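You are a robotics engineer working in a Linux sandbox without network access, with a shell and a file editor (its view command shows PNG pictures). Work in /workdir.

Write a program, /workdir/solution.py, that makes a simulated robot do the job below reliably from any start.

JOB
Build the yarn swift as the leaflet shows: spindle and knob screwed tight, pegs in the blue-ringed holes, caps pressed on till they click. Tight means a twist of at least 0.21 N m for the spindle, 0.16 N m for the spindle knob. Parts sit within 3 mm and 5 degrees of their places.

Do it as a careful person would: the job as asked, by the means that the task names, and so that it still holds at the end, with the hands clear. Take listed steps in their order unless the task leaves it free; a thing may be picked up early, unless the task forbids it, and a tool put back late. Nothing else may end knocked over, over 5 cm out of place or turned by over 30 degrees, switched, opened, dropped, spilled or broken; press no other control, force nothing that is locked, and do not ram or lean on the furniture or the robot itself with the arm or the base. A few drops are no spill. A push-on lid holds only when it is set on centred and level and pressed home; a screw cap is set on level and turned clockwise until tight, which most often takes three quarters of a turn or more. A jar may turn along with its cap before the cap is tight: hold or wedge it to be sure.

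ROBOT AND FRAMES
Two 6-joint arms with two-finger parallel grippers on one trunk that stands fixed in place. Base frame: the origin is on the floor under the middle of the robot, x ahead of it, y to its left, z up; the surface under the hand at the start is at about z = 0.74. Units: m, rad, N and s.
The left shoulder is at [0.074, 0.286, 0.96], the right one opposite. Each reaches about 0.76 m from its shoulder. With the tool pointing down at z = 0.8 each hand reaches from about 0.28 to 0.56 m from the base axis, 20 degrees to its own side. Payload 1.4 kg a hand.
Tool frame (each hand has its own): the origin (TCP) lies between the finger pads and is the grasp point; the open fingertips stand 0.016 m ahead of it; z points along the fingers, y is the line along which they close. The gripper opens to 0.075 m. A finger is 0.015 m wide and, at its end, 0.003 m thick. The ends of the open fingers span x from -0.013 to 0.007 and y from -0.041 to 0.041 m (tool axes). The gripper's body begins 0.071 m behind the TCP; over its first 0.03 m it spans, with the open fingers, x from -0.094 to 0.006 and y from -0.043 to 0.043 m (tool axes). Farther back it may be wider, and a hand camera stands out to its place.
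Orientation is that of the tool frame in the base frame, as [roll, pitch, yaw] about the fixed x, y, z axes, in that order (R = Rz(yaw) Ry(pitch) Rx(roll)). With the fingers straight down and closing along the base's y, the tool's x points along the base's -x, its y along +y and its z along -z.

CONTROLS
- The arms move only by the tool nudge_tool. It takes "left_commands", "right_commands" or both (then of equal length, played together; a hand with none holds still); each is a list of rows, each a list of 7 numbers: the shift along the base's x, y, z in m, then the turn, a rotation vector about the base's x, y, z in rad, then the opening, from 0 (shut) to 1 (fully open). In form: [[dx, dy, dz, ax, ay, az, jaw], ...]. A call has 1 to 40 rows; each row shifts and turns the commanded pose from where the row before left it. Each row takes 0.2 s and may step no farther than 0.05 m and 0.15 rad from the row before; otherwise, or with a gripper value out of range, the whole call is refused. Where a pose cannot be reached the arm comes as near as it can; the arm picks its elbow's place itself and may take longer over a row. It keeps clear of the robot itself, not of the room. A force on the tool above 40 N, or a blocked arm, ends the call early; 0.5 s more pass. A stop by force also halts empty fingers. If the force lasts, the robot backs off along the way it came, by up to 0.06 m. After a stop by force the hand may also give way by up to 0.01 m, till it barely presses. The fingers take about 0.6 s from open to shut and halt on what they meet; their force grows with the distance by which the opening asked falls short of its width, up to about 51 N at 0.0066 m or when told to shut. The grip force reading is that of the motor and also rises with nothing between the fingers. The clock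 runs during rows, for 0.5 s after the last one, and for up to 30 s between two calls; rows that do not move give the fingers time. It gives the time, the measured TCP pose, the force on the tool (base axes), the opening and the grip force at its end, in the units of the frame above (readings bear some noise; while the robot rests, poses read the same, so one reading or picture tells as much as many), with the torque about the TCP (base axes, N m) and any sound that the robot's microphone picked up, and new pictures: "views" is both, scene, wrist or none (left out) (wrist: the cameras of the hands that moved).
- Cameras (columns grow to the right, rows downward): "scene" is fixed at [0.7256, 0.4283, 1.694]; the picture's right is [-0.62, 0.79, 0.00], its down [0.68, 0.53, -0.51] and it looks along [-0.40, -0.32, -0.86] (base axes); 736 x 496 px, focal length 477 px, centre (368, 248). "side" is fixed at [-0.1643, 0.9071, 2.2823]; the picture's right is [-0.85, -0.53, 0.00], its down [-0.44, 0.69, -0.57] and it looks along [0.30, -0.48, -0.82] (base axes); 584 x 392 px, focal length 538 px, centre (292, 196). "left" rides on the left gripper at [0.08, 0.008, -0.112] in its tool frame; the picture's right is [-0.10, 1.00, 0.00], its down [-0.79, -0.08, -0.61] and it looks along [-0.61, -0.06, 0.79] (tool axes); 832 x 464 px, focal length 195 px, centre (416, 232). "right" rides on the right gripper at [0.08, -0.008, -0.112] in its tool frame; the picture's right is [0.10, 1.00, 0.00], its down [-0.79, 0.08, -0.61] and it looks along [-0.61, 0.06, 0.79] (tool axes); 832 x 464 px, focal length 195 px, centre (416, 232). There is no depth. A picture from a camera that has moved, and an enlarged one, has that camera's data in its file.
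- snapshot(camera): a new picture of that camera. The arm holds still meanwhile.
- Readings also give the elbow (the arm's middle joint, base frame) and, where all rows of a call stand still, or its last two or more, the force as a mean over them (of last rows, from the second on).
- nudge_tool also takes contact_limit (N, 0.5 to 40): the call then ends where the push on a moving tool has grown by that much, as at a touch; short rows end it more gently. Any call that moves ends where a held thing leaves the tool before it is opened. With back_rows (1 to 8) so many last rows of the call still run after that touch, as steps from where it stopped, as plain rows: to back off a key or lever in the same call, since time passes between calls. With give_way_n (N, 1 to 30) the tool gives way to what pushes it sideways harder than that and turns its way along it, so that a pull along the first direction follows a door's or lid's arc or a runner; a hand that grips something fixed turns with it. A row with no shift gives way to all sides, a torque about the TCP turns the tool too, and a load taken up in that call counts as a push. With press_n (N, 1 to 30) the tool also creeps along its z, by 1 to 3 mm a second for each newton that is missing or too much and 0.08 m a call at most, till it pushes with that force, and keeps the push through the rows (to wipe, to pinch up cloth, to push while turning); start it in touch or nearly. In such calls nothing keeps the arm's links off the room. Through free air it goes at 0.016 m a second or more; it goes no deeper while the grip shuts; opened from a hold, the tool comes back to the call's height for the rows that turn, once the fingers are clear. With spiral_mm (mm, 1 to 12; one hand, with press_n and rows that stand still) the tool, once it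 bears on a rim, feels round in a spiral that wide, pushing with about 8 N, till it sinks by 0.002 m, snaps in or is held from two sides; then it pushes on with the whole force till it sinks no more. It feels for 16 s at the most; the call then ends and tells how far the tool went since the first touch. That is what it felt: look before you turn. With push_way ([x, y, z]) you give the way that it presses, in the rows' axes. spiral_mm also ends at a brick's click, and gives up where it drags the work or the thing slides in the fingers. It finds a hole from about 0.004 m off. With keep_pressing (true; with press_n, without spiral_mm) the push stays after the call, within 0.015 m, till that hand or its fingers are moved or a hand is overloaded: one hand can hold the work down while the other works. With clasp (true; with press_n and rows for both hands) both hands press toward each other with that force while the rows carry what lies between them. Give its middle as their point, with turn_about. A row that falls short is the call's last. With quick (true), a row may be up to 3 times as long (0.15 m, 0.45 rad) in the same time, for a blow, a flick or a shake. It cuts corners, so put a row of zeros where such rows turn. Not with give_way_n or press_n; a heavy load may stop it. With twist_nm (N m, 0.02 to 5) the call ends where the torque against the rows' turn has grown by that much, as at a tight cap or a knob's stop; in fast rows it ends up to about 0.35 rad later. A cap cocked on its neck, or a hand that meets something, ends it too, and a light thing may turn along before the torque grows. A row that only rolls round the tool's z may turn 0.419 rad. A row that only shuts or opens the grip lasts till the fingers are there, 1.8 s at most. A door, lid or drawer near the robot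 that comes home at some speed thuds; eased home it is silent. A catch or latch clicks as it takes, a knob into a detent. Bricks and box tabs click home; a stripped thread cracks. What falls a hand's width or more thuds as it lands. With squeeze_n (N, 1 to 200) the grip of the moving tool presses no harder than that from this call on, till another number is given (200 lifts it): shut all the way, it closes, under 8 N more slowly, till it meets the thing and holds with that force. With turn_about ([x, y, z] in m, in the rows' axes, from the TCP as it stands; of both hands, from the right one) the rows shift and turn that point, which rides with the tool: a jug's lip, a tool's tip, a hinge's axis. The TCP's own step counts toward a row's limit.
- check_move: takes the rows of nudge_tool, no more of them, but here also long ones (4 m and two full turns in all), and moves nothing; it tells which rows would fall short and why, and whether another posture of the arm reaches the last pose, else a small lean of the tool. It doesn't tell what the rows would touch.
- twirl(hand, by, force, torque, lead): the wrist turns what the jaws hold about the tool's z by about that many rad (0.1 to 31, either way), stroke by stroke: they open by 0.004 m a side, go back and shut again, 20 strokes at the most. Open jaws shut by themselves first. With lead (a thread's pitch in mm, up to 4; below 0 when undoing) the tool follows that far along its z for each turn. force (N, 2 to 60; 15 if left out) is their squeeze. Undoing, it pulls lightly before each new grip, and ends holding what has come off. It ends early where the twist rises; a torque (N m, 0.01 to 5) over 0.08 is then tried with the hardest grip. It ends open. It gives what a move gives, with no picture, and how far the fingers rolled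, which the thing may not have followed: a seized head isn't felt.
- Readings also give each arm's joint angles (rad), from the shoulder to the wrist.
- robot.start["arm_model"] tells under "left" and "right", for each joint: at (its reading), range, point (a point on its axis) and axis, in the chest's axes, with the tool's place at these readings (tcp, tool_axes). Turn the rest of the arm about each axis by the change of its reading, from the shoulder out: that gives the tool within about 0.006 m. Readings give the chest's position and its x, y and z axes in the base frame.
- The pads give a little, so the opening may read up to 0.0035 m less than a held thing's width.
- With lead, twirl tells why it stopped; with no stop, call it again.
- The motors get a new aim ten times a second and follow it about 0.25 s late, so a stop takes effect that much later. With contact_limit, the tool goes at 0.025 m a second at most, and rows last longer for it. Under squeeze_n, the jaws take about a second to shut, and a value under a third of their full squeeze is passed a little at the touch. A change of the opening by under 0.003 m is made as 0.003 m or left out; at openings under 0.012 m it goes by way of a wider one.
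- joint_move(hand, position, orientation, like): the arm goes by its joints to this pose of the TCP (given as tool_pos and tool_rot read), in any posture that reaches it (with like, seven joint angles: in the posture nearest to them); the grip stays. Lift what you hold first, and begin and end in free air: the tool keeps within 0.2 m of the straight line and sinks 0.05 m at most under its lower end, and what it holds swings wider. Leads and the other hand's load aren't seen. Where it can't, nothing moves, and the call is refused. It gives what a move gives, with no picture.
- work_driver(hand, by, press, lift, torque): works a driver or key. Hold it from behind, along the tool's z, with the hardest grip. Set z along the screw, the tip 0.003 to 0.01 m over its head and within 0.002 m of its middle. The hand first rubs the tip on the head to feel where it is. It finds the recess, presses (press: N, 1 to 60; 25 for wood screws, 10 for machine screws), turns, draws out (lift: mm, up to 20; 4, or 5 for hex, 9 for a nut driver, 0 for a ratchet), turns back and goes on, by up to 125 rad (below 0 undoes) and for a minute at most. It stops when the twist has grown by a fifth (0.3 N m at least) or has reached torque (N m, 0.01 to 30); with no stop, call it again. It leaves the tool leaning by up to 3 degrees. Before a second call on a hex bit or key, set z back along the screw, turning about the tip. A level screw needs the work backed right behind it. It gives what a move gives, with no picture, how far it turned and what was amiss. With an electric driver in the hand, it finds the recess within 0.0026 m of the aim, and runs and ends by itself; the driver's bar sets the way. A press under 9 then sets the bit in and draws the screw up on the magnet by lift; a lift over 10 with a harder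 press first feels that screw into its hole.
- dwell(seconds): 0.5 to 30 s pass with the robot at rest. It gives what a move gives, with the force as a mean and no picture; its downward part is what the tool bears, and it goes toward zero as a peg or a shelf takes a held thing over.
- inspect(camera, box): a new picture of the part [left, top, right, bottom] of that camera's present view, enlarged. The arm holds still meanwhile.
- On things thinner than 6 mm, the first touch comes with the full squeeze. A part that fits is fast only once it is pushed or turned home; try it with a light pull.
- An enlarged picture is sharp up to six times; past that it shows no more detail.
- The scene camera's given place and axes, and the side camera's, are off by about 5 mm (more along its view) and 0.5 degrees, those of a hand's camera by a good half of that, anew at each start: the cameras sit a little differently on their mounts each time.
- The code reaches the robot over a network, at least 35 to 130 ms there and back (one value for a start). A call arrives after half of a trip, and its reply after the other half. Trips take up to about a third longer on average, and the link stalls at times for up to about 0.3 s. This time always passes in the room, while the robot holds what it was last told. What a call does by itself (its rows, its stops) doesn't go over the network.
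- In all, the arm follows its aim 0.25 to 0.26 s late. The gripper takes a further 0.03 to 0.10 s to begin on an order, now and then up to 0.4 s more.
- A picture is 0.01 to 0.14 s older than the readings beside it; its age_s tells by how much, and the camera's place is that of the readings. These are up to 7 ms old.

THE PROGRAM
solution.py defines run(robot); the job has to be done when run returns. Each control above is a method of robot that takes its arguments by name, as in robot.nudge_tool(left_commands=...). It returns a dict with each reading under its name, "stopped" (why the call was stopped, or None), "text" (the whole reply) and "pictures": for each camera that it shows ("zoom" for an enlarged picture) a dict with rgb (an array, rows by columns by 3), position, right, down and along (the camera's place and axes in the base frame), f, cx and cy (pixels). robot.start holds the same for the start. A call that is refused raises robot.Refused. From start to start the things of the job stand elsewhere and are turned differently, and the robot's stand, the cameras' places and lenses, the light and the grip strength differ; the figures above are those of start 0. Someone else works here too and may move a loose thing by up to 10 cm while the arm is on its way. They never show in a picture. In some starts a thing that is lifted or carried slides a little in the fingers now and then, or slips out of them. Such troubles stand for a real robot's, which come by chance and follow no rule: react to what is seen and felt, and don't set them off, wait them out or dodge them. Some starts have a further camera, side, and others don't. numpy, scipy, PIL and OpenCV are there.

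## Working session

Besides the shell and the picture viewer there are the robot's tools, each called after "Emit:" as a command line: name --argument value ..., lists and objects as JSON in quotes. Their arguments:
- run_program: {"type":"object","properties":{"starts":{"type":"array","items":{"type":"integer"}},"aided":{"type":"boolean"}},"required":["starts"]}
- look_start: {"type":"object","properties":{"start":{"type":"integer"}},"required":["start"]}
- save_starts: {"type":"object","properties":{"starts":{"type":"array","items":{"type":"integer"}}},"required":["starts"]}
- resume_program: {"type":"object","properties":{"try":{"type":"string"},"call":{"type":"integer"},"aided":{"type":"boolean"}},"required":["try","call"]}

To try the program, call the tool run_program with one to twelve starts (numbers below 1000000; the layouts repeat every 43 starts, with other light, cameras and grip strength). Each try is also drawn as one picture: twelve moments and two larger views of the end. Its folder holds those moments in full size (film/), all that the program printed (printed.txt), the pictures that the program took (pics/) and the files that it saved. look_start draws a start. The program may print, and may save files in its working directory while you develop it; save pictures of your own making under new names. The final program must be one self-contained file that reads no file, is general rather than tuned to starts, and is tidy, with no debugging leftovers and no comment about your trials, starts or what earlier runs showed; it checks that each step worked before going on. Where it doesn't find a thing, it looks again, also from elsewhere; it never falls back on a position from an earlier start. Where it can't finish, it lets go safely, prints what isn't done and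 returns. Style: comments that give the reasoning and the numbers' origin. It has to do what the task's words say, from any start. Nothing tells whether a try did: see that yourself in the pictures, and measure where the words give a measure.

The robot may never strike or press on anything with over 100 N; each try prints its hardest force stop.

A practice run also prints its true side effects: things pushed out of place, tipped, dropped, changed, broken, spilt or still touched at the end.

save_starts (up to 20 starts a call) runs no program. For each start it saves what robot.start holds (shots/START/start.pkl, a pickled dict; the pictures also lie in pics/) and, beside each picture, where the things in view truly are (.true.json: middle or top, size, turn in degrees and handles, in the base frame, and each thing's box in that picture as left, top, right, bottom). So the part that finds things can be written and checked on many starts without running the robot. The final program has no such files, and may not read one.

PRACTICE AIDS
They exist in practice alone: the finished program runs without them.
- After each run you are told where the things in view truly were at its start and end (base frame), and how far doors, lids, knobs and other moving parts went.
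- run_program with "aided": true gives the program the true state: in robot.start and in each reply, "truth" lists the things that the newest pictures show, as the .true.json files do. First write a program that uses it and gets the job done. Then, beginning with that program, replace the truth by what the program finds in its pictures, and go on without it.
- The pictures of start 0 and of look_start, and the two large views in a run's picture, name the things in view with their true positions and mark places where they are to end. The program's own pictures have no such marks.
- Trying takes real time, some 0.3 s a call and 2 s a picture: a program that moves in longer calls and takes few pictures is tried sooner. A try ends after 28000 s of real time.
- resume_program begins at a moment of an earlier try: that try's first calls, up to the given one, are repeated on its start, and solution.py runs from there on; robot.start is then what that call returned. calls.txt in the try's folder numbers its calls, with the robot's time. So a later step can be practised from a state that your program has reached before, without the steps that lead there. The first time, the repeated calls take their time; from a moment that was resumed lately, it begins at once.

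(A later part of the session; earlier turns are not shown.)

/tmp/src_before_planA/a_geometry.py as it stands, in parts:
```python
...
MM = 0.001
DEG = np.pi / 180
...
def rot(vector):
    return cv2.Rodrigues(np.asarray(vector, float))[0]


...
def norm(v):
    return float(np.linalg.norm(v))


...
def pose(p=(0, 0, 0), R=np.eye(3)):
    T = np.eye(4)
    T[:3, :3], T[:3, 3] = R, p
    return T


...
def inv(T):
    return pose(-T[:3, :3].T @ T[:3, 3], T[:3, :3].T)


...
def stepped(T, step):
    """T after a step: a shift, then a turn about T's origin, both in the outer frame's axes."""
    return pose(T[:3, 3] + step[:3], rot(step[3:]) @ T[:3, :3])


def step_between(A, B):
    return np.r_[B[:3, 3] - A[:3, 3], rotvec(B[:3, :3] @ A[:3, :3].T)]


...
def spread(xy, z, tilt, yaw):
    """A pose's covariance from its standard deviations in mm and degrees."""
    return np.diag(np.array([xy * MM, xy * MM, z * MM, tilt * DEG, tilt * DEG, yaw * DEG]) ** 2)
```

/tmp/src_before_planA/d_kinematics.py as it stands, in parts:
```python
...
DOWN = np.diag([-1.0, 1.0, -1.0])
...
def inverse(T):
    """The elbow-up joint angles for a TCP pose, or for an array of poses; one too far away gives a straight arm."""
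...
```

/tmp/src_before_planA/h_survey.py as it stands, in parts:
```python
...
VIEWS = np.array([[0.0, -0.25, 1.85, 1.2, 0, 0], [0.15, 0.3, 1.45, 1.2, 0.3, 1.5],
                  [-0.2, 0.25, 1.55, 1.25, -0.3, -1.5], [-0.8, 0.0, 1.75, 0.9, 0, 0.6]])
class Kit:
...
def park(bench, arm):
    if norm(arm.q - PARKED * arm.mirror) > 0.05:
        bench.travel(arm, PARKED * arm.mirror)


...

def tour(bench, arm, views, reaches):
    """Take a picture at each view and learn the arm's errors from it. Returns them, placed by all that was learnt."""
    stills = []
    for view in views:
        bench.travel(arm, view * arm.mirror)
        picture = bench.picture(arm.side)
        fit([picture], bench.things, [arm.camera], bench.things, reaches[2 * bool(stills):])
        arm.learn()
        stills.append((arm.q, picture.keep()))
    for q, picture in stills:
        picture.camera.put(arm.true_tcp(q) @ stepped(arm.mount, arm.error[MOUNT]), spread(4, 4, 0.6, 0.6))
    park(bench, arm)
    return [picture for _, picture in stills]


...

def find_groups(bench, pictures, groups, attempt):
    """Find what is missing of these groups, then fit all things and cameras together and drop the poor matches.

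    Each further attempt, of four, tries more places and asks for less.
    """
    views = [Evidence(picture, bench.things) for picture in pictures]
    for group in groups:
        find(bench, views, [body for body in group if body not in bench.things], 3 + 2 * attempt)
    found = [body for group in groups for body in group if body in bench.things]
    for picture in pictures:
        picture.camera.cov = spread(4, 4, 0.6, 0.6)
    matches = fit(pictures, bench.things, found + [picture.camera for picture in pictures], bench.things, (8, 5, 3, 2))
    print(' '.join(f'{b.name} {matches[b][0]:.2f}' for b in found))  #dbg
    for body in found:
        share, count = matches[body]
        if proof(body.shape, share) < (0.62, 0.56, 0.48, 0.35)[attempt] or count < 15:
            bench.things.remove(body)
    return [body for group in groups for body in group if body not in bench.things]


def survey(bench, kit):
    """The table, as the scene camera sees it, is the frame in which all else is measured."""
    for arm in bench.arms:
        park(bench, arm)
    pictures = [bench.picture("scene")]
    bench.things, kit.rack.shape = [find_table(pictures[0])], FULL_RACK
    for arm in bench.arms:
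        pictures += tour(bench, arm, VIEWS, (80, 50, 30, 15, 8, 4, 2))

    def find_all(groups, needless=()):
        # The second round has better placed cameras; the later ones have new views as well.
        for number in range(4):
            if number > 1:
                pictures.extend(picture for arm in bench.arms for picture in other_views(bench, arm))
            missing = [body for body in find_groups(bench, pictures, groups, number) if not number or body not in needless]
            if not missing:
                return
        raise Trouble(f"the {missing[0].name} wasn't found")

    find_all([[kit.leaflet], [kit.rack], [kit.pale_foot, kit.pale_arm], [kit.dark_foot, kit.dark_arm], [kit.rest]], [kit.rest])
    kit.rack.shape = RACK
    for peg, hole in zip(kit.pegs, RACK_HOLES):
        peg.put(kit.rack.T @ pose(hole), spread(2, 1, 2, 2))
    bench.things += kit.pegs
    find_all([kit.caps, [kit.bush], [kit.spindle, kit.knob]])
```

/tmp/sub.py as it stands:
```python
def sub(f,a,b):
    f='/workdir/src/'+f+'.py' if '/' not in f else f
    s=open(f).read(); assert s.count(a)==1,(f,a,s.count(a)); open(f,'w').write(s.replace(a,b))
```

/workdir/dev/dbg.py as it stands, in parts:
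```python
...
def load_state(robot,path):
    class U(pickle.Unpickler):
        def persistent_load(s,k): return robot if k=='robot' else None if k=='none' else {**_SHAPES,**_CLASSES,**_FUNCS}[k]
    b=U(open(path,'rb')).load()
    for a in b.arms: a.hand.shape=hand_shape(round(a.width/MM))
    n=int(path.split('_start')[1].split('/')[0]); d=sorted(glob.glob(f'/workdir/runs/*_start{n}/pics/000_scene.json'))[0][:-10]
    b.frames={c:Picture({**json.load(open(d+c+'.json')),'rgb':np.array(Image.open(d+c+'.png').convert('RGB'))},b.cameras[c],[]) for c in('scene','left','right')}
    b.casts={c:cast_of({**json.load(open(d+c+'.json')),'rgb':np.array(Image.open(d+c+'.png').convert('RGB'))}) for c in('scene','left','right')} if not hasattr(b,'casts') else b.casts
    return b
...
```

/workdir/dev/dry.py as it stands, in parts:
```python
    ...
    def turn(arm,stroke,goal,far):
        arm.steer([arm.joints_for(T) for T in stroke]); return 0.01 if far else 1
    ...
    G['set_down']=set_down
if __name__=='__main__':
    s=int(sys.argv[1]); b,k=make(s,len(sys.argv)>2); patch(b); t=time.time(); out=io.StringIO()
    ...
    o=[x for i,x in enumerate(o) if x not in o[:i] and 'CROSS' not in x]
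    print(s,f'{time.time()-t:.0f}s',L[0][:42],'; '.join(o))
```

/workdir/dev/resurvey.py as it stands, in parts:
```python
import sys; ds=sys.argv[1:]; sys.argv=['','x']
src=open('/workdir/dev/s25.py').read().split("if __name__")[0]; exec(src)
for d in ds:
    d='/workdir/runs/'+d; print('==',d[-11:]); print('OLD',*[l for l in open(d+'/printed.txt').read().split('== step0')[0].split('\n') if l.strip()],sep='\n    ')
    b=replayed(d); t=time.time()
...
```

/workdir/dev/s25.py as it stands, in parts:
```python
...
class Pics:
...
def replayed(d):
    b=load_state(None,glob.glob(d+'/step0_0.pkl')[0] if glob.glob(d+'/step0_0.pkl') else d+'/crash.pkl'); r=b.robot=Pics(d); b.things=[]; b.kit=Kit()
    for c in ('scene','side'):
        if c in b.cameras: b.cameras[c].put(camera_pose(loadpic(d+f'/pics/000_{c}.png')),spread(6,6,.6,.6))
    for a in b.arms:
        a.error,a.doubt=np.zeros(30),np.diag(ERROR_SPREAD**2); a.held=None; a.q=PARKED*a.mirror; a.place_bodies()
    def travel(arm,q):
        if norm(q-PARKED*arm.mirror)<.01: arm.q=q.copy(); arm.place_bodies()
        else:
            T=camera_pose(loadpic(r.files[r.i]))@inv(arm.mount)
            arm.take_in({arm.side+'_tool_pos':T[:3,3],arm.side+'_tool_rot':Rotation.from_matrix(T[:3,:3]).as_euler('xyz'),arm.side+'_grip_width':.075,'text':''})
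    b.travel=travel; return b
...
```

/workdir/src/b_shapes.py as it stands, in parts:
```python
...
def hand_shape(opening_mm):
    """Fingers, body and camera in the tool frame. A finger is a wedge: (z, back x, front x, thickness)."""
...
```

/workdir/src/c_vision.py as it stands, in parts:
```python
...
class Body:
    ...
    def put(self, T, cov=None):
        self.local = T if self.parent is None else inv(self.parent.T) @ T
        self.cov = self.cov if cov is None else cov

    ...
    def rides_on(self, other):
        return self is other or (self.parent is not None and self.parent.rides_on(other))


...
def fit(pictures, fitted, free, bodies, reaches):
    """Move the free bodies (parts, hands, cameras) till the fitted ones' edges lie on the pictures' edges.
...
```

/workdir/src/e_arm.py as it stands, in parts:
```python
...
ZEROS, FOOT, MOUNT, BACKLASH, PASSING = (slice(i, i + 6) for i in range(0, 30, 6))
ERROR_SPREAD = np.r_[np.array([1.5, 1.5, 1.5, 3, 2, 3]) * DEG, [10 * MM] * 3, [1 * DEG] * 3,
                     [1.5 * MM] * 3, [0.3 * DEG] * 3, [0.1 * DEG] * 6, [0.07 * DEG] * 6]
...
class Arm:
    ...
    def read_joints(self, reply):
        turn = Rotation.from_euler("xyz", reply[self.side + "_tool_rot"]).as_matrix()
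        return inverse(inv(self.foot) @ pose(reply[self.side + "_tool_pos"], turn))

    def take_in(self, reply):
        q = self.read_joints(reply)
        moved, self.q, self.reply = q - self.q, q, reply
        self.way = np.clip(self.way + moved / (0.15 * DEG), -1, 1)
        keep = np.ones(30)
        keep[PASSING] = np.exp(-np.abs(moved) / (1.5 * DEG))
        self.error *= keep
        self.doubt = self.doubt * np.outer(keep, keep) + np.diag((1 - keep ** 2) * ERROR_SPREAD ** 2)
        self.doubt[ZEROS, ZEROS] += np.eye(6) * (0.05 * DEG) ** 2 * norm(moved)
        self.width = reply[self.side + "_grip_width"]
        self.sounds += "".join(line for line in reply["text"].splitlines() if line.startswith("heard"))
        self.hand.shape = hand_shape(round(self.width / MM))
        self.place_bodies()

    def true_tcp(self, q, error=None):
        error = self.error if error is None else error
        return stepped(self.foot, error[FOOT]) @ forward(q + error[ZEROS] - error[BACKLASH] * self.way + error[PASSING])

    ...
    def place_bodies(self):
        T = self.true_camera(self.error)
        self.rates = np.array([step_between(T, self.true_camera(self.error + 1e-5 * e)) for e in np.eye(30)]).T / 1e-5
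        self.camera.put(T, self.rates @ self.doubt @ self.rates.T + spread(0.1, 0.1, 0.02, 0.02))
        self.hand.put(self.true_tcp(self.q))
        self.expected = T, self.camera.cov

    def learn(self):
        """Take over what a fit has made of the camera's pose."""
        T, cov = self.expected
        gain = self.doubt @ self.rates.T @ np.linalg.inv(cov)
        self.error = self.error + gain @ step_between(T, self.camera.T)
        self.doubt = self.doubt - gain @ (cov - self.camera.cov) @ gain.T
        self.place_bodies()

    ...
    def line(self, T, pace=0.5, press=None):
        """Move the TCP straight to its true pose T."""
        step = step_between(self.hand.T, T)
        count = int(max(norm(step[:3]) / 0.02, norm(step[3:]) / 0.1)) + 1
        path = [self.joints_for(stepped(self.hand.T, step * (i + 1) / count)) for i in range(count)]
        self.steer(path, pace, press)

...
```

```bash
cd /workdir && cat src/f_search.py; cat /tmp/dryall.sh; head -30 src/a_geometry.py
```

```text
# ---------------------------------------------------------------- finding things anywhere in a picture

TABLE_TOP = 0.74
# The tilts (degrees) at which each part comes to rest on a flat top, or leans on the edge of a plate.
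TILTS = {SPINDLE: (0, 105), KNOB: (0, 52, 90, 180), BUSH: (0, 20), CAP: (0, 25, 90, 180), PEG: (90,),
         **dict.fromkeys((PALE_FOOT, DARK_FOOT, PALE_ARM, DARK_ARM), (0, 30, -30, 90, -90, 180))}


class Evidence:
    """For each pixel, at half size: how much better a colour would suit it than what is known to lie there.

    Once the table is known, the room beyond it doesn't count.
    """

    def __init__(self, picture, things):
        self.picture = picture
        width, height = picture.size // 2
        tones = tones_of(cv2.resize(picture.rgb[:height * 2, :width * 2], (width, height), interpolation=cv2.INTER_AREA))
        tones = tones.reshape(-1, 3)
        self.rays = picture.rays(np.stack(np.meshgrid(np.arange(width), np.arange(height)), -1).reshape(-1, 2) * 2 + 1)
        self.depth, owner, _, known, _ = trace(things + picture.robot, picture.camera.p, self.rays)

        # Exposure and colour cast differ from picture to picture; the mat and the grey plates tell them.
        leeway = np.c_[np.full(len(PALETTE), 0.22), 0.04 + 0.22 * np.abs(PALETTE[:, 1:])].astype(np.float32)
        presumed = np.where(owner < 0, COLOUR["mat"] if not things else -1, known)
        offset = tones - PALETTE[presumed]
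        plain = np.isin(presumed, [COLOUR["mat"], COLOUR["grey"]]) & (np.abs(offset / leeway[presumed])[:, 1:] < 1.7).all(1)
        palette = PALETTE + (np.median(offset[plain], 0) if plain.sum() > 50 else np.median(offset[:, 0]) * X)
        burnt_out = tones_of(np.full(3, 255))
        palette[palette[:, 0] > burnt_out[0]] = burnt_out
        self.cost = np.stack([np.log1p(np.square((tones - colour) / room) @ np.full(3, 1 / 3, np.float32))
                              for colour, room in zip(palette.astype(np.float32), leeway)], 1)
        self.unknown = self.cost.min(1) + 1
        self.standing = np.minimum(self.unknown, np.where(owner < 0, np.inf, self.cost[np.arange(len(known)), known]))
        self.depth[(owner >= len(things)) | ((known < 0) & bool(things))] = 0

    def add(self, body):
        depth, _, _, known, _ = trace([body], self.picture.camera.p, self.rays)
        nearer = np.flatnonzero(depth < self.depth)
        self.depth[nearer] = depth[nearer] * (known[nearer] >= 0)
        self.standing[nearer] = np.minimum(self.unknown[nearer], self.cost[nearer, known[nearer]])

    def at(self, points, colours):
        """The gain at these points, from -0.5 to 1, and whether they would be seen."""
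        picture = self.picture
        seen = apply(inv(picture.camera.T).astype(np.float32), points.astype(np.float32))
        width, height = picture.size // 2
        scale = np.float32(picture.f / 2) / np.maximum(seen[..., 2], 1e-3)
        column, row = ((seen[..., i] * scale + np.float32(picture.centre[i] / 2)).astype(np.int32) for i in (0, 1))
        inside = (column > 0) & (column < width) & (row > 0) & (row < height)
        index = (row * width + column) * inside
        inside &= np.sqrt(np.square(seen) @ np.ones(3, np.float32)) < self.depth[index] + 0.004
        return np.clip(self.standing[index] - self.cost[index, colours], -0.5, 1) * inside, inside


def support(views, points, colours):
    """How well the views bear out these colours at each row of points: each view adds 1 at best."""
    return np.sum([view.at(points, colours)[0].mean(-1) for view in views], 0)


def yaws(first, last, step):
    return np.array([rot(Z * a * DEG) for a in np.arange(first, last + 0.1, step)])


def likely_poses(bench, views, shape, turns, floors, count):
    """Distinct poses in which the shape, turned in one of these ways and on one of these floors, suits the views."""
    (points, colours), random = shape.filling, bench.random
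    points = points - shape.bulk
    step = np.clip(np.sort(shape.high - shape.low)[1] / 3, 0.006, 0.05)
    # The table's rim is left out: its glare can look like any pale part.
    mat = np.meshgrid(*(np.arange(-half, half, step) for half in TABLE.high[:2] - 0.025), 0)
    grid = apply(bench.things[0].T, np.stack(mat, -1).reshape(-1, 3))[:, :2]
    heights = -((shape.corners - shape.bulk) @ turns.transpose(0, 2, 1))[..., 2].min(1)

    # Only places near the shape's main colour are worth trying in every turn.
    places = np.vstack([np.c_[grid, np.full(len(grid), floor)] for floor in floors])
    around = random.normal(0, step, (12, 3)) * [1, 1, 0] + Z * heights.mean()
    promise = np.sum([view.at(places[:, None] + around, np.bincount(colours).argmax())[0].clip(0).sum(1) for view in views], 0)
    places = places[np.argsort(-promise)[:max(300, 200000 // (len(turns) * 60))]]
    middles = np.vstack([places + Z * height for height in heights])
    scores = np.concatenate([support(views, places[:, None] + Z * height + points[:60] @ turn.T, colours[:60])
                             for turn, height in zip(turns, heights)])

    # Each of the best is bettered by drawing poses round it, ever closer, and taking the mean of the best.
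    poses = []
    for _ in range(4 * count):
        if len(poses) == count or scores.max() <= 0:
            break
        middle, turn = middles[scores.argmax()], turns[scores.argmax() // len(places)]
        first = middle
        for size in (1, 0.8, 0.5, 0.3, 0.15):
            tries = middle + random.normal(0, size * (shape.high - shape.low) / 6, (60, 3)) @ turn.T * [1, 1, 0]
            spins = Rotation.from_rotvec(random.normal(0, size * 0.05, (60, 1)) * Z).as_matrix() @ turn
            top = np.argsort(-support(views, tries[:, None] + points @ spins.transpose(0, 2, 1), colours))[:6]
            middle, turn = tries[top].mean(0), Rotation.from_matrix(spins[top]).mean().as_matrix()
        for place in (first, middle):
            scores[np.all(np.abs((middles - place) @ turn) < (shape.high - shape.low) / 3 + step, 1)] = 0
        if all(norm(apply(T, shape.bulk) - middle) > 0.015 for T in poses):
            poses.append(pose(middle - turn @ shape.bulk, turn))
    return poses


def other_poses(shape, T):
    """Other poses in which a thing may rest where it was seen: tilted if round, rolled or slid along if a bar, else turned."""
    if shape.is_round:
        turns = [turn @ rot(Y * tilt * DEG) for tilt in TILTS[shape] for turn in yaws(0, 330 if tilt % 180 else 0, 30)]
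    elif shape in TILTS:
        turns = [T[:3, :3] @ rot(X * roll * DEG) for roll in TILTS[shape]]
    else:
        turns = yaws(-15, 15, 5) @ T[:3, :3]
    slides = np.arange(-0.105, 0.11, 0.015) if shape in TILTS and not shape.is_round else []
    return [pose(apply(T, shape.bulk) - turn @ shape.bulk, turn) for turn in turns] + [T @ pose(X * slide) for slide in slides]


def gaps_under(points, things):
    """How high each point is over the table, a plate or a bar of the swift."""
    eye = points.mean(0) + 10 * Z
    floors = [thing for thing in things if thing.shape in (TABLE, RACK, REST)
              or (thing.goal and not thing.shape.is_round and thing.middle[2] < points[:, 2].min())]
    return np.minimum(trace(floors, eye, unit(points - eye))[0] - np.linalg.norm(points - eye, axis=1), points[:, 2] - TABLE_TOP)


def resting(body, things):
    """The body's pose at rest, and how sure that is: flat if it is then borne all round, else let down at its tilt."""
    tilt = angle(body.axis, Z)
    if not 40 * DEG < tilt < 140 * DEG:
        T = turned(body.T, swing(body.axis, Z * np.sign(body.axis[2])), body.middle)
        points = apply(T, body.shape.points)
        # An upright peg stands in a hole, on its shoulder.
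        points = points[np.abs(points[:, 2] - points[:, 2].min() - TENON * (body.shape is PEG)) < 0.1 * MM]
        gaps = gaps_under(points, things)
        borne = (points - body.middle)[gaps < gaps.min() + 1 * MM]
        around = np.sort(np.arctan2(borne[:, 1], borne[:, 0]))
        if np.diff(around, append=around[0] + 2 * np.pi).max() < 178 * DEG:
            return shifted(T, -Z * gaps.min()), spread(5, 0.7, 0.3, 3)
    more = min(np.array(TILTS[body.shape]) * DEG - tilt, key=abs)
    T = turned(body.T, rot(unit(np.cross(Z, body.axis)) * more * (body.shape.is_round and abs(more) < 10 * DEG)), body.middle)
    return shifted(T, -Z * gaps_under(apply(T, body.shape.points), things).min()), spread(5, 0.7, 2, 3)


def overlap(a, b):
    """The share of one body's bulk that lies inside another."""
    points = apply(inv(b.T) @ a.T, a.shape.filling[0])
    return np.mean(np.any([solid.height(points).max(1) < 0 for solid in b.shape.solids], 0))


def proof(shape, share):
    """What a matched share is worth. Half of a peg's edges fit along any pale bar."""
    return share ** 2 if shape is PEG else share


def settle(pictures, shape, T, cov, things):
    """The pose near T in which the shape's edges suit the pictures best: their matched share, and a body there."""
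    def fitted(start, pictures, reaches, cov=cov):
        trial = Body("trial", shape, start, cov=cov)
        share, count = fit(pictures, [trial], [trial], things + [trial], reaches)[trial]
        # Few edges prove little, a part seldom lies on its side or its back, and it never sinks into the table.
        seldom = angle(trial.axis, Z) > (135 if shape in (SPINDLE, KNOB, PEG) else 60) * DEG
        sunk = max(0, TABLE_TOP - apply(trial.T, shape.corners)[:, 2].min() - 0.03 * shape.radius)
        matched[trial] = share * count
        return proof(shape, share) * count / (count + 10) * (0.75 if seldom else 1) / (1 + (sunk / 0.01) ** 2), trial

    def sharpness(picture):
        distance = max(0.05, (T[:3, 3] - picture.camera.p) @ picture.camera.axis)
        return picture.holds(picture.project(T[:3, 3])) * picture.f / distance

    def share(trial):
        return trial[0]

    reaches, matched = (8, 4, 2, 1) if shape.is_round else (40, 20, 10, 5, 2), {}
    best = fitted(T, pictures, reaches)
    guess = Body("guess", shape, T)
    if best[0] < (0.75 if shape in TILTS else 0.6):
        nearest = sorted(pictures, key=sharpness)[-3:]
        starts = other_poses(shape, T if shape.is_round else best[1].T)
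        trials = sorted((fitted(start, nearest, (8, 4)) for start in starts), key=share)
        other = max((fitted(trial.T, pictures, reaches[-4:]) for _, trial in trials[-4:]), key=share)
        # A pose doesn't win by hiding the edges that don't suit it.
        best = other if other[0] > best[0] + 0.04 and matched[other[1]] > 0.8 * matched[best[1]] else best
    if shape in TILTS:
        # A small part's tilt shows badly, so one that seems tilted is also tried as it was first guessed.
        rests = [resting(body, things) for body in (best[1], guess)[:1 + (shape.is_round and angle(best[1].axis, guess.axis) > 5 * DEG)]]
        trial = max((fitted(T, pictures, reaches[-4:] if shape.is_round else reaches[-3:], cov) for T, cov in rests), key=share)
        best = trial if trial[0] > best[0] - 0.12 and trial[1].p[2] > best[1].p[2] - 0.02 else best
    return best


def find(bench, views, bodies, spare):
    """Seek bodies of one colour at the likeliest places, with so many to spare, and give them those that suit them best together."""
    options = {}
    for shape in dict.fromkeys(body.shape for body in bodies):
        if shape.is_round:
            turns = yaws(0, 170, 10) @ rot(Y * 90 * DEG) if shape is PEG else yaws(0, 0, 1)
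            tops = {round(bar.p[2] + bar.shape.solids[0].corners[:, 2].max(), 2) for bar in bench.things if bar.goal and not bar.shape.is_round}
            floors, cov = [TABLE_TOP, TABLE_TOP + RACK_PLATE, *tops], spread(6, 6, 15, 15)
        elif shape in TILTS:
            turns, floors, cov = yaws(0, 175, 5), [TABLE_TOP, TABLE_TOP + REST.high[2]], spread(25, 8, 8, 4)
        else:
            turns, floors, cov = yaws(-30, 30, 5), [TABLE_TOP], spread(25, 0.3, 0.1, 4)
        options[shape] = [(0.1, None)]
        # A peg that has slipped may have dropped into a hole.
        holes = [thing.T @ pose(hole) for thing in bench.things if shape is PEG
                 for hole in {RACK: RACK_HOLES, PALE_ARM: BLUE_HOLES, DARK_ARM: BLUE_HOLES}.get(thing.shape, ())]
        for T in likely_poses(bench, views, shape, turns, floors, len(bodies) + spare) + holes:
            share, trial = settle([view.picture for view in views], shape, T, cov, bench.things)
            points, colours = shape.filling
            gain, seen = np.sum([np.mean(view.at(apply(trial.T, points), colours), 1) for view in views], 0)
            if max(overlap(trial, body) for body in bench.things) < 0.3 or shape not in TILTS:
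                options[shape].append((share * np.sqrt(max(0, gain) / (seen + 0.3)), trial))

    @functools.cache
    def apart(a, b):
        return None in (a, b) or max(overlap(a, b), overlap(b, a)) < 0.15

    choices = [choice for choice in itertools.product(*(options[body.shape] for body in bodies))
               if all(apart(a, b) for (_, a), (_, b) in itertools.combinations(choice, 2))]
    for body, (_, trial) in zip(bodies, max(choices, key=lambda choice: sum(score for score, _ in choice))):
        if trial:
            body.put(trial.T, trial.cov + spread(2, 0.5, 0.2, 0.5))
            body.play = trial.play
            bench.things.append(body)
            for view in views:
                view.add(body)
cd /workdir; export OMP_NUM_THREADS=1
echo "$@" | tr ' ' '\n' | xargs -P 2 -n 1 python dev/dry.py 2>&1 | cut -c1-420
import collections
import functools
import itertools

import cv2
import numpy as np
from scipy.spatial import ConvexHull
from scipy.spatial.transform import Rotation

MM = 0.001
DEG = np.pi / 180
X, Y, Z = np.eye(3)


class Trouble(Exception):
    """A step can't be done."""


class Lost(Exception):
    """The body given with it has left the fingers, or is no longer where it was."""


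# ---------------------------------------------------------------- poses (4 x 4 matrices)

def rot(vector):
    return cv2.Rodrigues(np.asarray(vector, float))[0]


def rotvec(R):
    return Rotation.from_matrix(R).as_rotvec()
```

```bash
cd /workdir && cat /tmp/sub.py && python3 - <<'E'
exec(open('/tmp/sub.py').read())
sub('e_arm','''[10 * MM] * 3, [1 * DEG] * 3,''','''np.array([10, 10, 4]) * MM, np.array([0.4, 1, 1]) * DEG,''')
sub('e_arm','''    def take_in(self, reply):
        q = self.read_joints(reply)
        moved, self.q, self.reply = q - self.q, q, reply
        self.way = np.clip(self.way + moved / (0.15 * DEG), -1, 1)
        keep = np.ones(30)
        keep[PASSING] = np.exp(-np.abs(moved) / (1.5 * DEG))
        self.error *= keep
        self.doubt = self.doubt * np.outer(keep, keep) + np.diag((1 - keep ** 2) * ERROR_SPREAD ** 2)
        self.doubt[ZEROS, ZEROS] += np.eye(6) * (0.05 * DEG) ** 2 * norm(moved)
        self.width = reply[self.side + "_grip_width"]
        self.sounds += "".join(line for line in reply["text"].splitlines() if line.startswith("heard"))
        self.hand.shape = hand_shape(round(self.width / MM))
        self.place_bodies()
''','''    def take_in(self, reply):
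        self.reply, self.width = reply, reply[self.side + "_grip_width"]
        self.sounds += "".join(line for line in reply["text"].splitlines() if line.startswith("heard"))
        self.hand.shape = hand_shape(round(self.width / MM))
        q = self.read_joints(reply)
        self.come_to(q, np.clip(self.way + (q - self.q) / (0.15 * DEG), -1, 1))

    def come_to(self, q, way):
        """Take the joints to stand at these readings, reached going this way. What was left over before fades as they move."""
        moved, self.q, self.way = q - self.q, q, way
        keep = np.ones(30)
        keep[PASSING] = np.exp(-np.abs(moved) / (1.5 * DEG))
        self.error = self.error * keep
        self.doubt = self.doubt * np.outer(keep, keep) + np.diag((1 - keep ** 2) * ERROR_SPREAD ** 2)
        self.doubt[ZEROS, ZEROS] += np.eye(6) * (0.05 * DEG) ** 2 * norm(moved)
        self.place_bodies()
''')
s=open('src/h_survey.py').read()
a=s.index('def tour('); b=s.index('def find_groups(')
s=s[:a]+'''Still = collections.namedtuple("Still", "q way picture")


def calibrate(bench, arm, stills):
    """Learn the arm's errors anew from these pictures of its camera, and place them by all that was learnt.

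    The wide search in the first picture can lock on a wrong edge, such as a bar in front of the table's end. So each
    picture has its turn to be first, both from the errors known and from none, and the try that matches best wins.
    """
    things = [thing for thing in bench.things if not thing.rides_on(arm.camera)]
    pictures, now, tries = [still.picture for still in stills], (arm.q, arm.way), []

    def place_pictures():
        for q, _, picture in stills:
            picture.camera.put(arm.true_tcp(q) @ stepped(arm.mount, arm.error[MOUNT]), spread(4, 4, 0.6, 0.6))

    for guess, first in itertools.product((arm.error, np.zeros(30)), range(len(stills))):
        arm.error, arm.doubt = guess, np.diag(ERROR_SPREAD ** 2)
        for number, (q, way, picture) in enumerate(stills[first:] + stills[:first]):
            arm.come_to(q, way)
            picture.camera.put(arm.camera.T, arm.camera.cov)
            fit([picture], things, [picture.camera], things, (80, 50, 30, 15, 8, 4, 2)[2 * bool(number):])
            arm.camera.put(picture.camera.T, picture.camera.cov)
            arm.learn()
        arm.come_to(*now)
        place_pictures()
        shares, counts = np.array([*fit(pictures, things, [picture.camera for picture in pictures], things, (3, 2)).values()]).T
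        tries.append((shares @ counts / counts.sum(), arm.error, arm.doubt))
    print("calibrate", arm.side, *(f"{trial[0]:.2f}" for trial in tries))  #dbg
    _, arm.error, arm.doubt = max(tries, key=lambda trial: trial[0])
    arm.place_bodies()
    place_pictures()


def tour(bench, arm, views):
    """Take a picture at each view, and learn the arm's errors from them."""
    stills = []
    for view in views:
        bench.travel(arm, view * arm.mirror)
        stills.append(Still(arm.q, arm.way, bench.picture(arm.side).keep()))
    calibrate(bench, arm, stills)
    park(bench, arm)
    return stills


def other_views(bench, arm):
    views = VIEWS + bench.random.uniform(-0.15, 0.15, VIEWS.shape) * [2, 0.5, 0.5, 1, 1, 2]
    return [still.picture for still in tour(bench, arm, views)]


'''+s[b:]
open('src/h_survey.py','w').write(s)
sub('h_survey','''    for picture in pictures:
        picture.camera.cov = spread(4, 4, 0.6, 0.6)
    matches''','''    for body in found:
        body.cov = body.cov + spread(2, 0.5, 0.2, 0.5)
    for picture in pictures:
        picture.camera.cov = spread(4, 4, 0.6, 0.6)
    matches''')
sub('f_search','''            body.put(trial.T, trial.cov + spread(2, 0.5, 0.2, 0.5))''','''            body.put(trial.T, trial.cov)''')
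sub('h_survey','''    for arm in bench.arms:
        pictures += tour(bench, arm, VIEWS, (80, 50, 30, 15, 8, 4, 2))
''','''    tours = {arm: tour(bench, arm, VIEWS) for arm in bench.arms}
    pictures += [still.picture for stills in tours.values() for still in stills]
''')
sub('h_survey','''    find_all([[kit.leaflet], [kit.rack], [kit.pale_foot, kit.pale_arm], [kit.dark_foot, kit.dark_arm], [kit.rest]], [kit.rest])
''','''    large = [[kit.leaflet], [kit.rack], [kit.pale_foot, kit.pale_arm], [kit.dark_foot, kit.dark_arm], [kit.rest]]
    find_all(large, [kit.rest])
    # The large things tell the arms' errors better than the table's edges alone, and are then placed better in turn.
    for arm, stills in tours.items():
        calibrate(bench, arm, stills)
    find_all(large, [kit.rest])
''')
E
grep -n "tour\|other_views" src/*.py dev/dry.py; sed -n 1,80p dev/dry.py
cat > /tmp/c4.py <<'E'
import sys; ds=sys.argv[1:]; sys.argv=['','x']
src=open('/workdir/dev/s25.py').read().split("if __name__")[0]; exec(src)
def dist(a,ref):
    out=[]
    for p in ([.4,0,.8],[.42,.33,.78],[.3,.3,.78]):
        T=pose(np.array(p)*[1,a.mirror[0],1],DOWN@rot(Z*0.3)); q=inverse(inv(a.foot)@T)
        out.append(norm(step_between(a.true_tcp(q),ref.true_tcp(q))[:3])/MM)
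    return f"{max(out):3.0f}"
for d in ds:
    d='/workdir/runs/'+d; print('==',d[-11:]); print('OLD',*[l for l in open(d+'/printed.txt').read().split('== step0')[0].split('\n') if l.strip()][1:],sep='\n    ')
    b=replayed(d); t=time.time()
    try: survey(b,b.kit)
    except Exception as e: print('EXC',repr(e))
    late=load_state(None,sorted(glob.glob(d+'/step*.pkl'),key=lambda f:[int(x) for x in os.path.basename(f)[4:-4].split('_')])[-1])
    o=load_state(None,d+'/step0_0.pkl')
    print('  arms',[(dist(a,la),round(a.error[8]/MM)) for a,la in zip(b.arms,late.arms)],'moved',[(x.name,round(min(norm(x.middle-y.middle) for y in o.things if y.name==x.name)/MM,1).item()) for x in b.things if any(y.name==x.name for y in o.things) and min(norm(x.middle-y.middle) for y in o.things if y.name==x.name)>2*MM],len(b.things),len(o.things),f'{time.time()-t:.0f}s',flush=True)
E
(OMP_NUM_THREADS=1 python3 /tmp/c4.py 041_start33 041_start37 > /tmp/o1.txt 2>&1 &
OMP_NUM_THREADS=1 python3 /tmp/c4.py 041_start35 041_start34 > /tmp/o2.txt 2>&1; wait); cat /tmp/o1.txt /tmp/o2.txt
```

```text
def sub(f,a,b):
    f='/workdir/src/'+f+'.py' if '/' not in f else f
    s=open(f).read(); assert s.count(a)==1,(f,a,s.count(a)); open(f,'w').write(s.replace(a,b))
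src/g_bench.py:204:        def detours():
src/g_bench.py:217:            for vias in detours():
src/h_survey.py:74:def tour(bench, arm, views):
src/h_survey.py:85:def other_views(bench, arm):
src/h_survey.py:87:    return [still.picture for still in tour(bench, arm, views)]
src/h_survey.py:118:    tours = {arm: tour(bench, arm, VIEWS) for arm in bench.arms}
src/h_survey.py:119:    pictures += [still.picture for stills in tours.values() for still in stills]
src/h_survey.py:125:                pictures.extend(picture for arm in bench.arms for picture in other_views(bench, arm))
src/h_survey.py:134:    for arm, stills in tours.items():
src/j_hands.py:55:            pictures += other_views(bench, arm)
"""Dry run: belief = truth, ideal arm. Checks logic and planning. usage: dry.py start [side]"""
import sys,os,io,contextlib; sys.path.insert(0,'/workdir/dev')
import lib
from lib import *
from mock import Mock
G=lib.__dict__
def make(s,side=False):
    m=Mock(s); m.r['text']=''; m.start['text']=''; m.n=0
    b=Bench(m); k=b.kit=Kit(); TL=truthlist(s); T={t['name']:t for t in TL}
    rack=np.array(T['peg rack']['centre']) if 'peg rack' in T else np.array(T['bar rest']['centre'])-[.04,.67,0]
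    rest=rack+[.04,.67,0]
    b.things=[Body('table',TABLE,pose([rest[0]+.16,rest[1]-.335,.74]))]
    k.rack.shape=RACK; k.rack.put(pose([*rack[:2],.74])); k.rest.put(pose([*rest[:2],.74])); k.leaflet.put(flat([rest[0]+.24,rest[1]-.37,.74],-.2))
    b.things+=[k.leaflet,k.rack,k.rest]
    for body,hole in zip(k.pegs,RACK_HOLES): body.put(k.rack.T@pose(hole)); b.things.append(body)
    caps=[t for t in TL if t['name']=='peg cap']
    for body,t in [(x,T.get(NAMES[x.name])) for x in(k.pale_foot,k.dark_foot,k.pale_arm,k.dark_arm,k.spindle,k.bush,k.knob)]+list(itertools.zip_longest(k.caps,caps[:4])):
        if t is None: t=dict(centre=rack+[-.05,.14+.04*len(b.things)%3*.02,0],yaw=0,tilt=0); print('made up',body.name)
        R=rot(Z*t['yaw']*DEG)@rot(X*t['tilt']*DEG)
        if side and body is k.pale_arm: R=rot(Z*.1)@rot(X*90*DEG); t=dict(centre=rest+[0,.15,0])
        body.put(pose(np.array(t['centre'])-R@body.shape.middle,R))
        body.put(shifted(body.T,-Z*gaps_under(apply(body.T,body.shape.points),b.things).min())); b.things.append(body)
    for x in b.things: x.play=spread(1,1,1,1)
    b.steps=leaflet(k); return b,k
def patch(b):
    def look(self,arm,at,points): return {x:1.0 for x in at}
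    Bench.look=look; G['examine']=lambda bench,arm,body:True; G['mark']=lambda *a:None
    def steer(self,path,pace=1.0,press=None):
        self.run(path,pace)
    def bear_down(bench,arms,force):
        for a in arms:
            aims=a.aim+np.r_[1:7,6,6,5:-1:-1][:,None]/6*a.spring(a.q,-Z*26,PAD); r=np.array(a.rows(aims)); print('ROWS',np.linalg.norm(r[:,:3],axis=1).max().round(3),np.linalg.norm(r[:,3:6],axis=1).max().round(3))
            a.sounds+='snap'*len(arms)
    G['bear_down']=bear_down; Bench.astir=lambda s,a:False
    Arm.steer=steer
    nudge=b.robot.nudge_tool
    def nudge_tool(**kw):
        r=nudge(**kw); b.robot.n+=1
        for a in b.arms:
            if a.side+'_commands' in kw:
                w=kw[a.side+'_commands'][-1][6]*.075
                if w==0:
                    x=a.held or min(b.things[4:],key=lambda x:x.shape.gap(apply(inv(x.T)@a.hand.T,PAD[None]),1)); w=width_of(x.shape,inv(x.T)@a.hand.T)
                r[a.side+'_grip_width']=w
        return r
    b.robot.nudge_tool=nudge_tool
    def turn(arm,stroke,goal,far):
        arm.steer([arm.joints_for(T) for T in stroke]); return 0.01 if far else 1
    G['turn']=turn
    sd=G['set_down']
    def set_down(bench,arm,hand):
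        x=arm.held; sd(bench,arm,hand)
        if x.shape is SPINDLE and angle(x.axis,Z)>1:
            h=unit(x.axis*[1,1,0]); x.put(turned(x.T,swing(x.axis,h*np.sin(105*DEG)+Z*np.cos(105*DEG)),x.middle))
        x.put(shifted(x.T,-Z*gaps_under(apply(x.T,x.shape.points),b.things).min()))
    G['set_down']=set_down
if __name__=='__main__':
    s=int(sys.argv[1]); b,k=make(s,len(sys.argv)>2); patch(b); t=time.time(); out=io.StringIO()
    with contextlib.redirect_stdout(out):
        try:
            for a in b.arms: park(b,a)
            build(b,k,b.steps); k.pale_arm.local=k.pale_arm.local@pose(R=rot(Z*.2)); build(b,k,b.steps); clear_hands(b); print('ALL DONE')
        except Exception as e: print('CRASH',repr(e),' < '.join(f'{t.name}:{t.lineno}' for t in traceback.extract_tb(e.__traceback__)[::-1][:6]))
    open(f'/tmp/dry{s}.txt','w').write(out.getvalue())
    import re
    L=out.getvalue().split('\n'); o=[]
    for l in L:
        m=re.search(r'plan (.*?) ([\d.]+) stops (\d+) (.*)',l)
        if m and "', 0," not in m[4][:10] and (float(m[2])>6.5): o.append(f'{m[1]} {m[2]}/{m[4].count("(")//2-m[4].count("int64")//2}')
        if re.search('CRASH|DONE|anew|LOST|CROSS|Not done|^team',l): o.append(l[:200])
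    o=[x for i,x in enumerate(o) if x not in o[:i] and 'CROSS' not in x]
    print(s,f'{time.time()-t:.0f}s',L[0][:42],'; '.join(o))
== 041_start33
OLD
    leaflet 0.68 rack 0.39 pale foot 0.64 pale arm 0.77 dark foot 0.80 dark arm 0.70 rest 0.73
    leaflet 0.75 rack 0.55 pale foot 0.66 pale arm 0.76 dark foot 0.81 dark arm 0.70 rest 0.73
    leaflet 0.79 rack 0.54 pale foot 0.69 pale arm 0.72 dark foot 0.79 dark arm 0.69 rest 0.70
    cap 0.70 cap 0.66 cap 0.69 cap 0.58 bush 0.41 spindle 0.75 knob 0.80
    cap 0.70 cap 0.76 cap 0.81 cap 0.64 bush 0.81 spindle 0.74 knob 0.83
calibrate left 0.71 0.73 0.73 0.73 0.71 0.73 0.73 0.73
calibrate right 0.28 0.71 0.71 0.28 0.28 0.71 0.71 0.28
leaflet 0.97 rack 0.88 pale foot 0.97 pale arm 0.87 dark foot 0.95 dark arm 0.86 rest 0.85
calibrate left 0.90 0.90 0.90 0.90 0.90 0.90 0.90 0.90
calibrate right 0.89 0.89 0.89 0.89 0.89 0.89 0.89 0.89
leaflet 0.97 rack 0.88 pale foot 0.97 pale arm 0.88 dark foot 0.95 dark arm 0.86 rest 0.86
cap 0.93 cap 0.87 cap 0.93 cap 0.77 bush 0.97 spindle 0.79 knob 0.94
  arms [('  3', -5), (' 17', -1)] moved [] 19 19 63s
== 041_start37
OLD
    leaflet 0.93 rack 0.90 pale foot 0.88 pale arm 0.68 dark foot 0.51 dark arm 0.80 rest 0.83
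    leaflet 0.96 rack 0.90 pale foot 0.94 pale arm 0.72 dark foot 0.86 dark arm 0.83 rest 0.85
    cap 0.84 cap 0.85 cap 0.95 cap 0.93 bush 0.95 spindle 0.80 knob 0.94
calibrate left 0.68 0.70 0.71 0.73 0.68 0.70 0.71 0.73
calibrate right 0.75 0.75 0.80 0.77 0.75 0.75 0.80 0.77
leaflet 0.92 rack 0.86 pale foot 0.95 pale arm 0.60 dark foot 0.39 dark arm 0.76
leaflet 0.96 rack 0.86 pale foot 0.94 pale arm 0.72 dark foot 0.82 dark arm 0.82 rest 0.86
calibrate left 0.82 0.82 0.82 0.82 0.82 0.82 0.82 0.82
calibrate right 0.90 0.89 0.89 0.90 0.90 0.89 0.89 0.89
leaflet 0.96 rack 0.87 pale foot 0.95 pale arm 0.72 dark foot 0.83 dark arm 0.83 rest 0.87
cap 0.83 cap 0.90 cap 0.87 cap 0.95 bush 0.95 spindle 0.80 knob 0.95
  arms [('  3', 0), ('  4', 1)] moved [] 19 19 82s
== 041_start35
OLD
    leaflet 0.64 rack 0.83 pale foot 0.70 pale arm 0.58 dark foot 0.65 dark arm 0.50
    leaflet 0.79 rack 0.82 pale foot 0.73 pale arm 0.64 dark foot 0.66 dark arm 0.67 rest 0.81
    cap 0.90 cap 0.88 cap 0.89 cap 0.78 bush 0.89 spindle 0.71 knob 0.98
calibrate left 0.58 0.85 0.85 0.85 0.58 0.85 0.85 0.85
calibrate right 0.80 0.80 0.81 0.82 0.80 0.80 0.81 0.82
leaflet 0.79 rack 0.86 pale foot 0.98 pale arm 0.29 dark foot 0.93 dark arm 0.82 rest 0.80
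leaflet 0.86 rack 0.88 pale foot 0.95 pale arm 0.83 dark foot 0.88 dark arm 0.82 rest 0.87
calibrate left 0.89 0.89 0.89 0.89 0.89 0.88 0.89 0.89
calibrate right 0.85 0.88 0.87 0.85 0.83 0.88 0.87 0.86
leaflet 0.96 rack 0.87 pale foot 0.96 pale arm 0.84 dark foot 0.89 dark arm 0.83 rest 0.88
cap 0.81 cap 0.89 cap 0.86 cap 0.94 bush 0.89 spindle 0.75 knob 0.98
Traceback (most recent call last):
  File "/tmp/c4.py", line 16, in <module>
    print('  arms',[(dist(a,la),round(a.error[8]/MM)) for a,la in zip(b.arms,late.arms)],'moved',[(x.name,round(min(norm(x.middle-y.middle) for y in o.things if y.name==x.name)/MM,1).item()) for x in b.things if any(y.name==x.name for y in o.things) and min(norm(x.middle-y.middle) for y in o.things if y.name==x.name)>2*MM],len(b.things),len(o.things),f'{time.time()-t:.0f}s',flush=True)
                                                                                                          ^^^^^^^^^^^^^^^^^^^^^^^^^^^^^^^^^^^^^^^^^^^^^^^^^^^^^^^^^^^^^^^^^^^^^^^^^^^^^^^^^
AttributeError: 'float' object has no attribute 'item'
```

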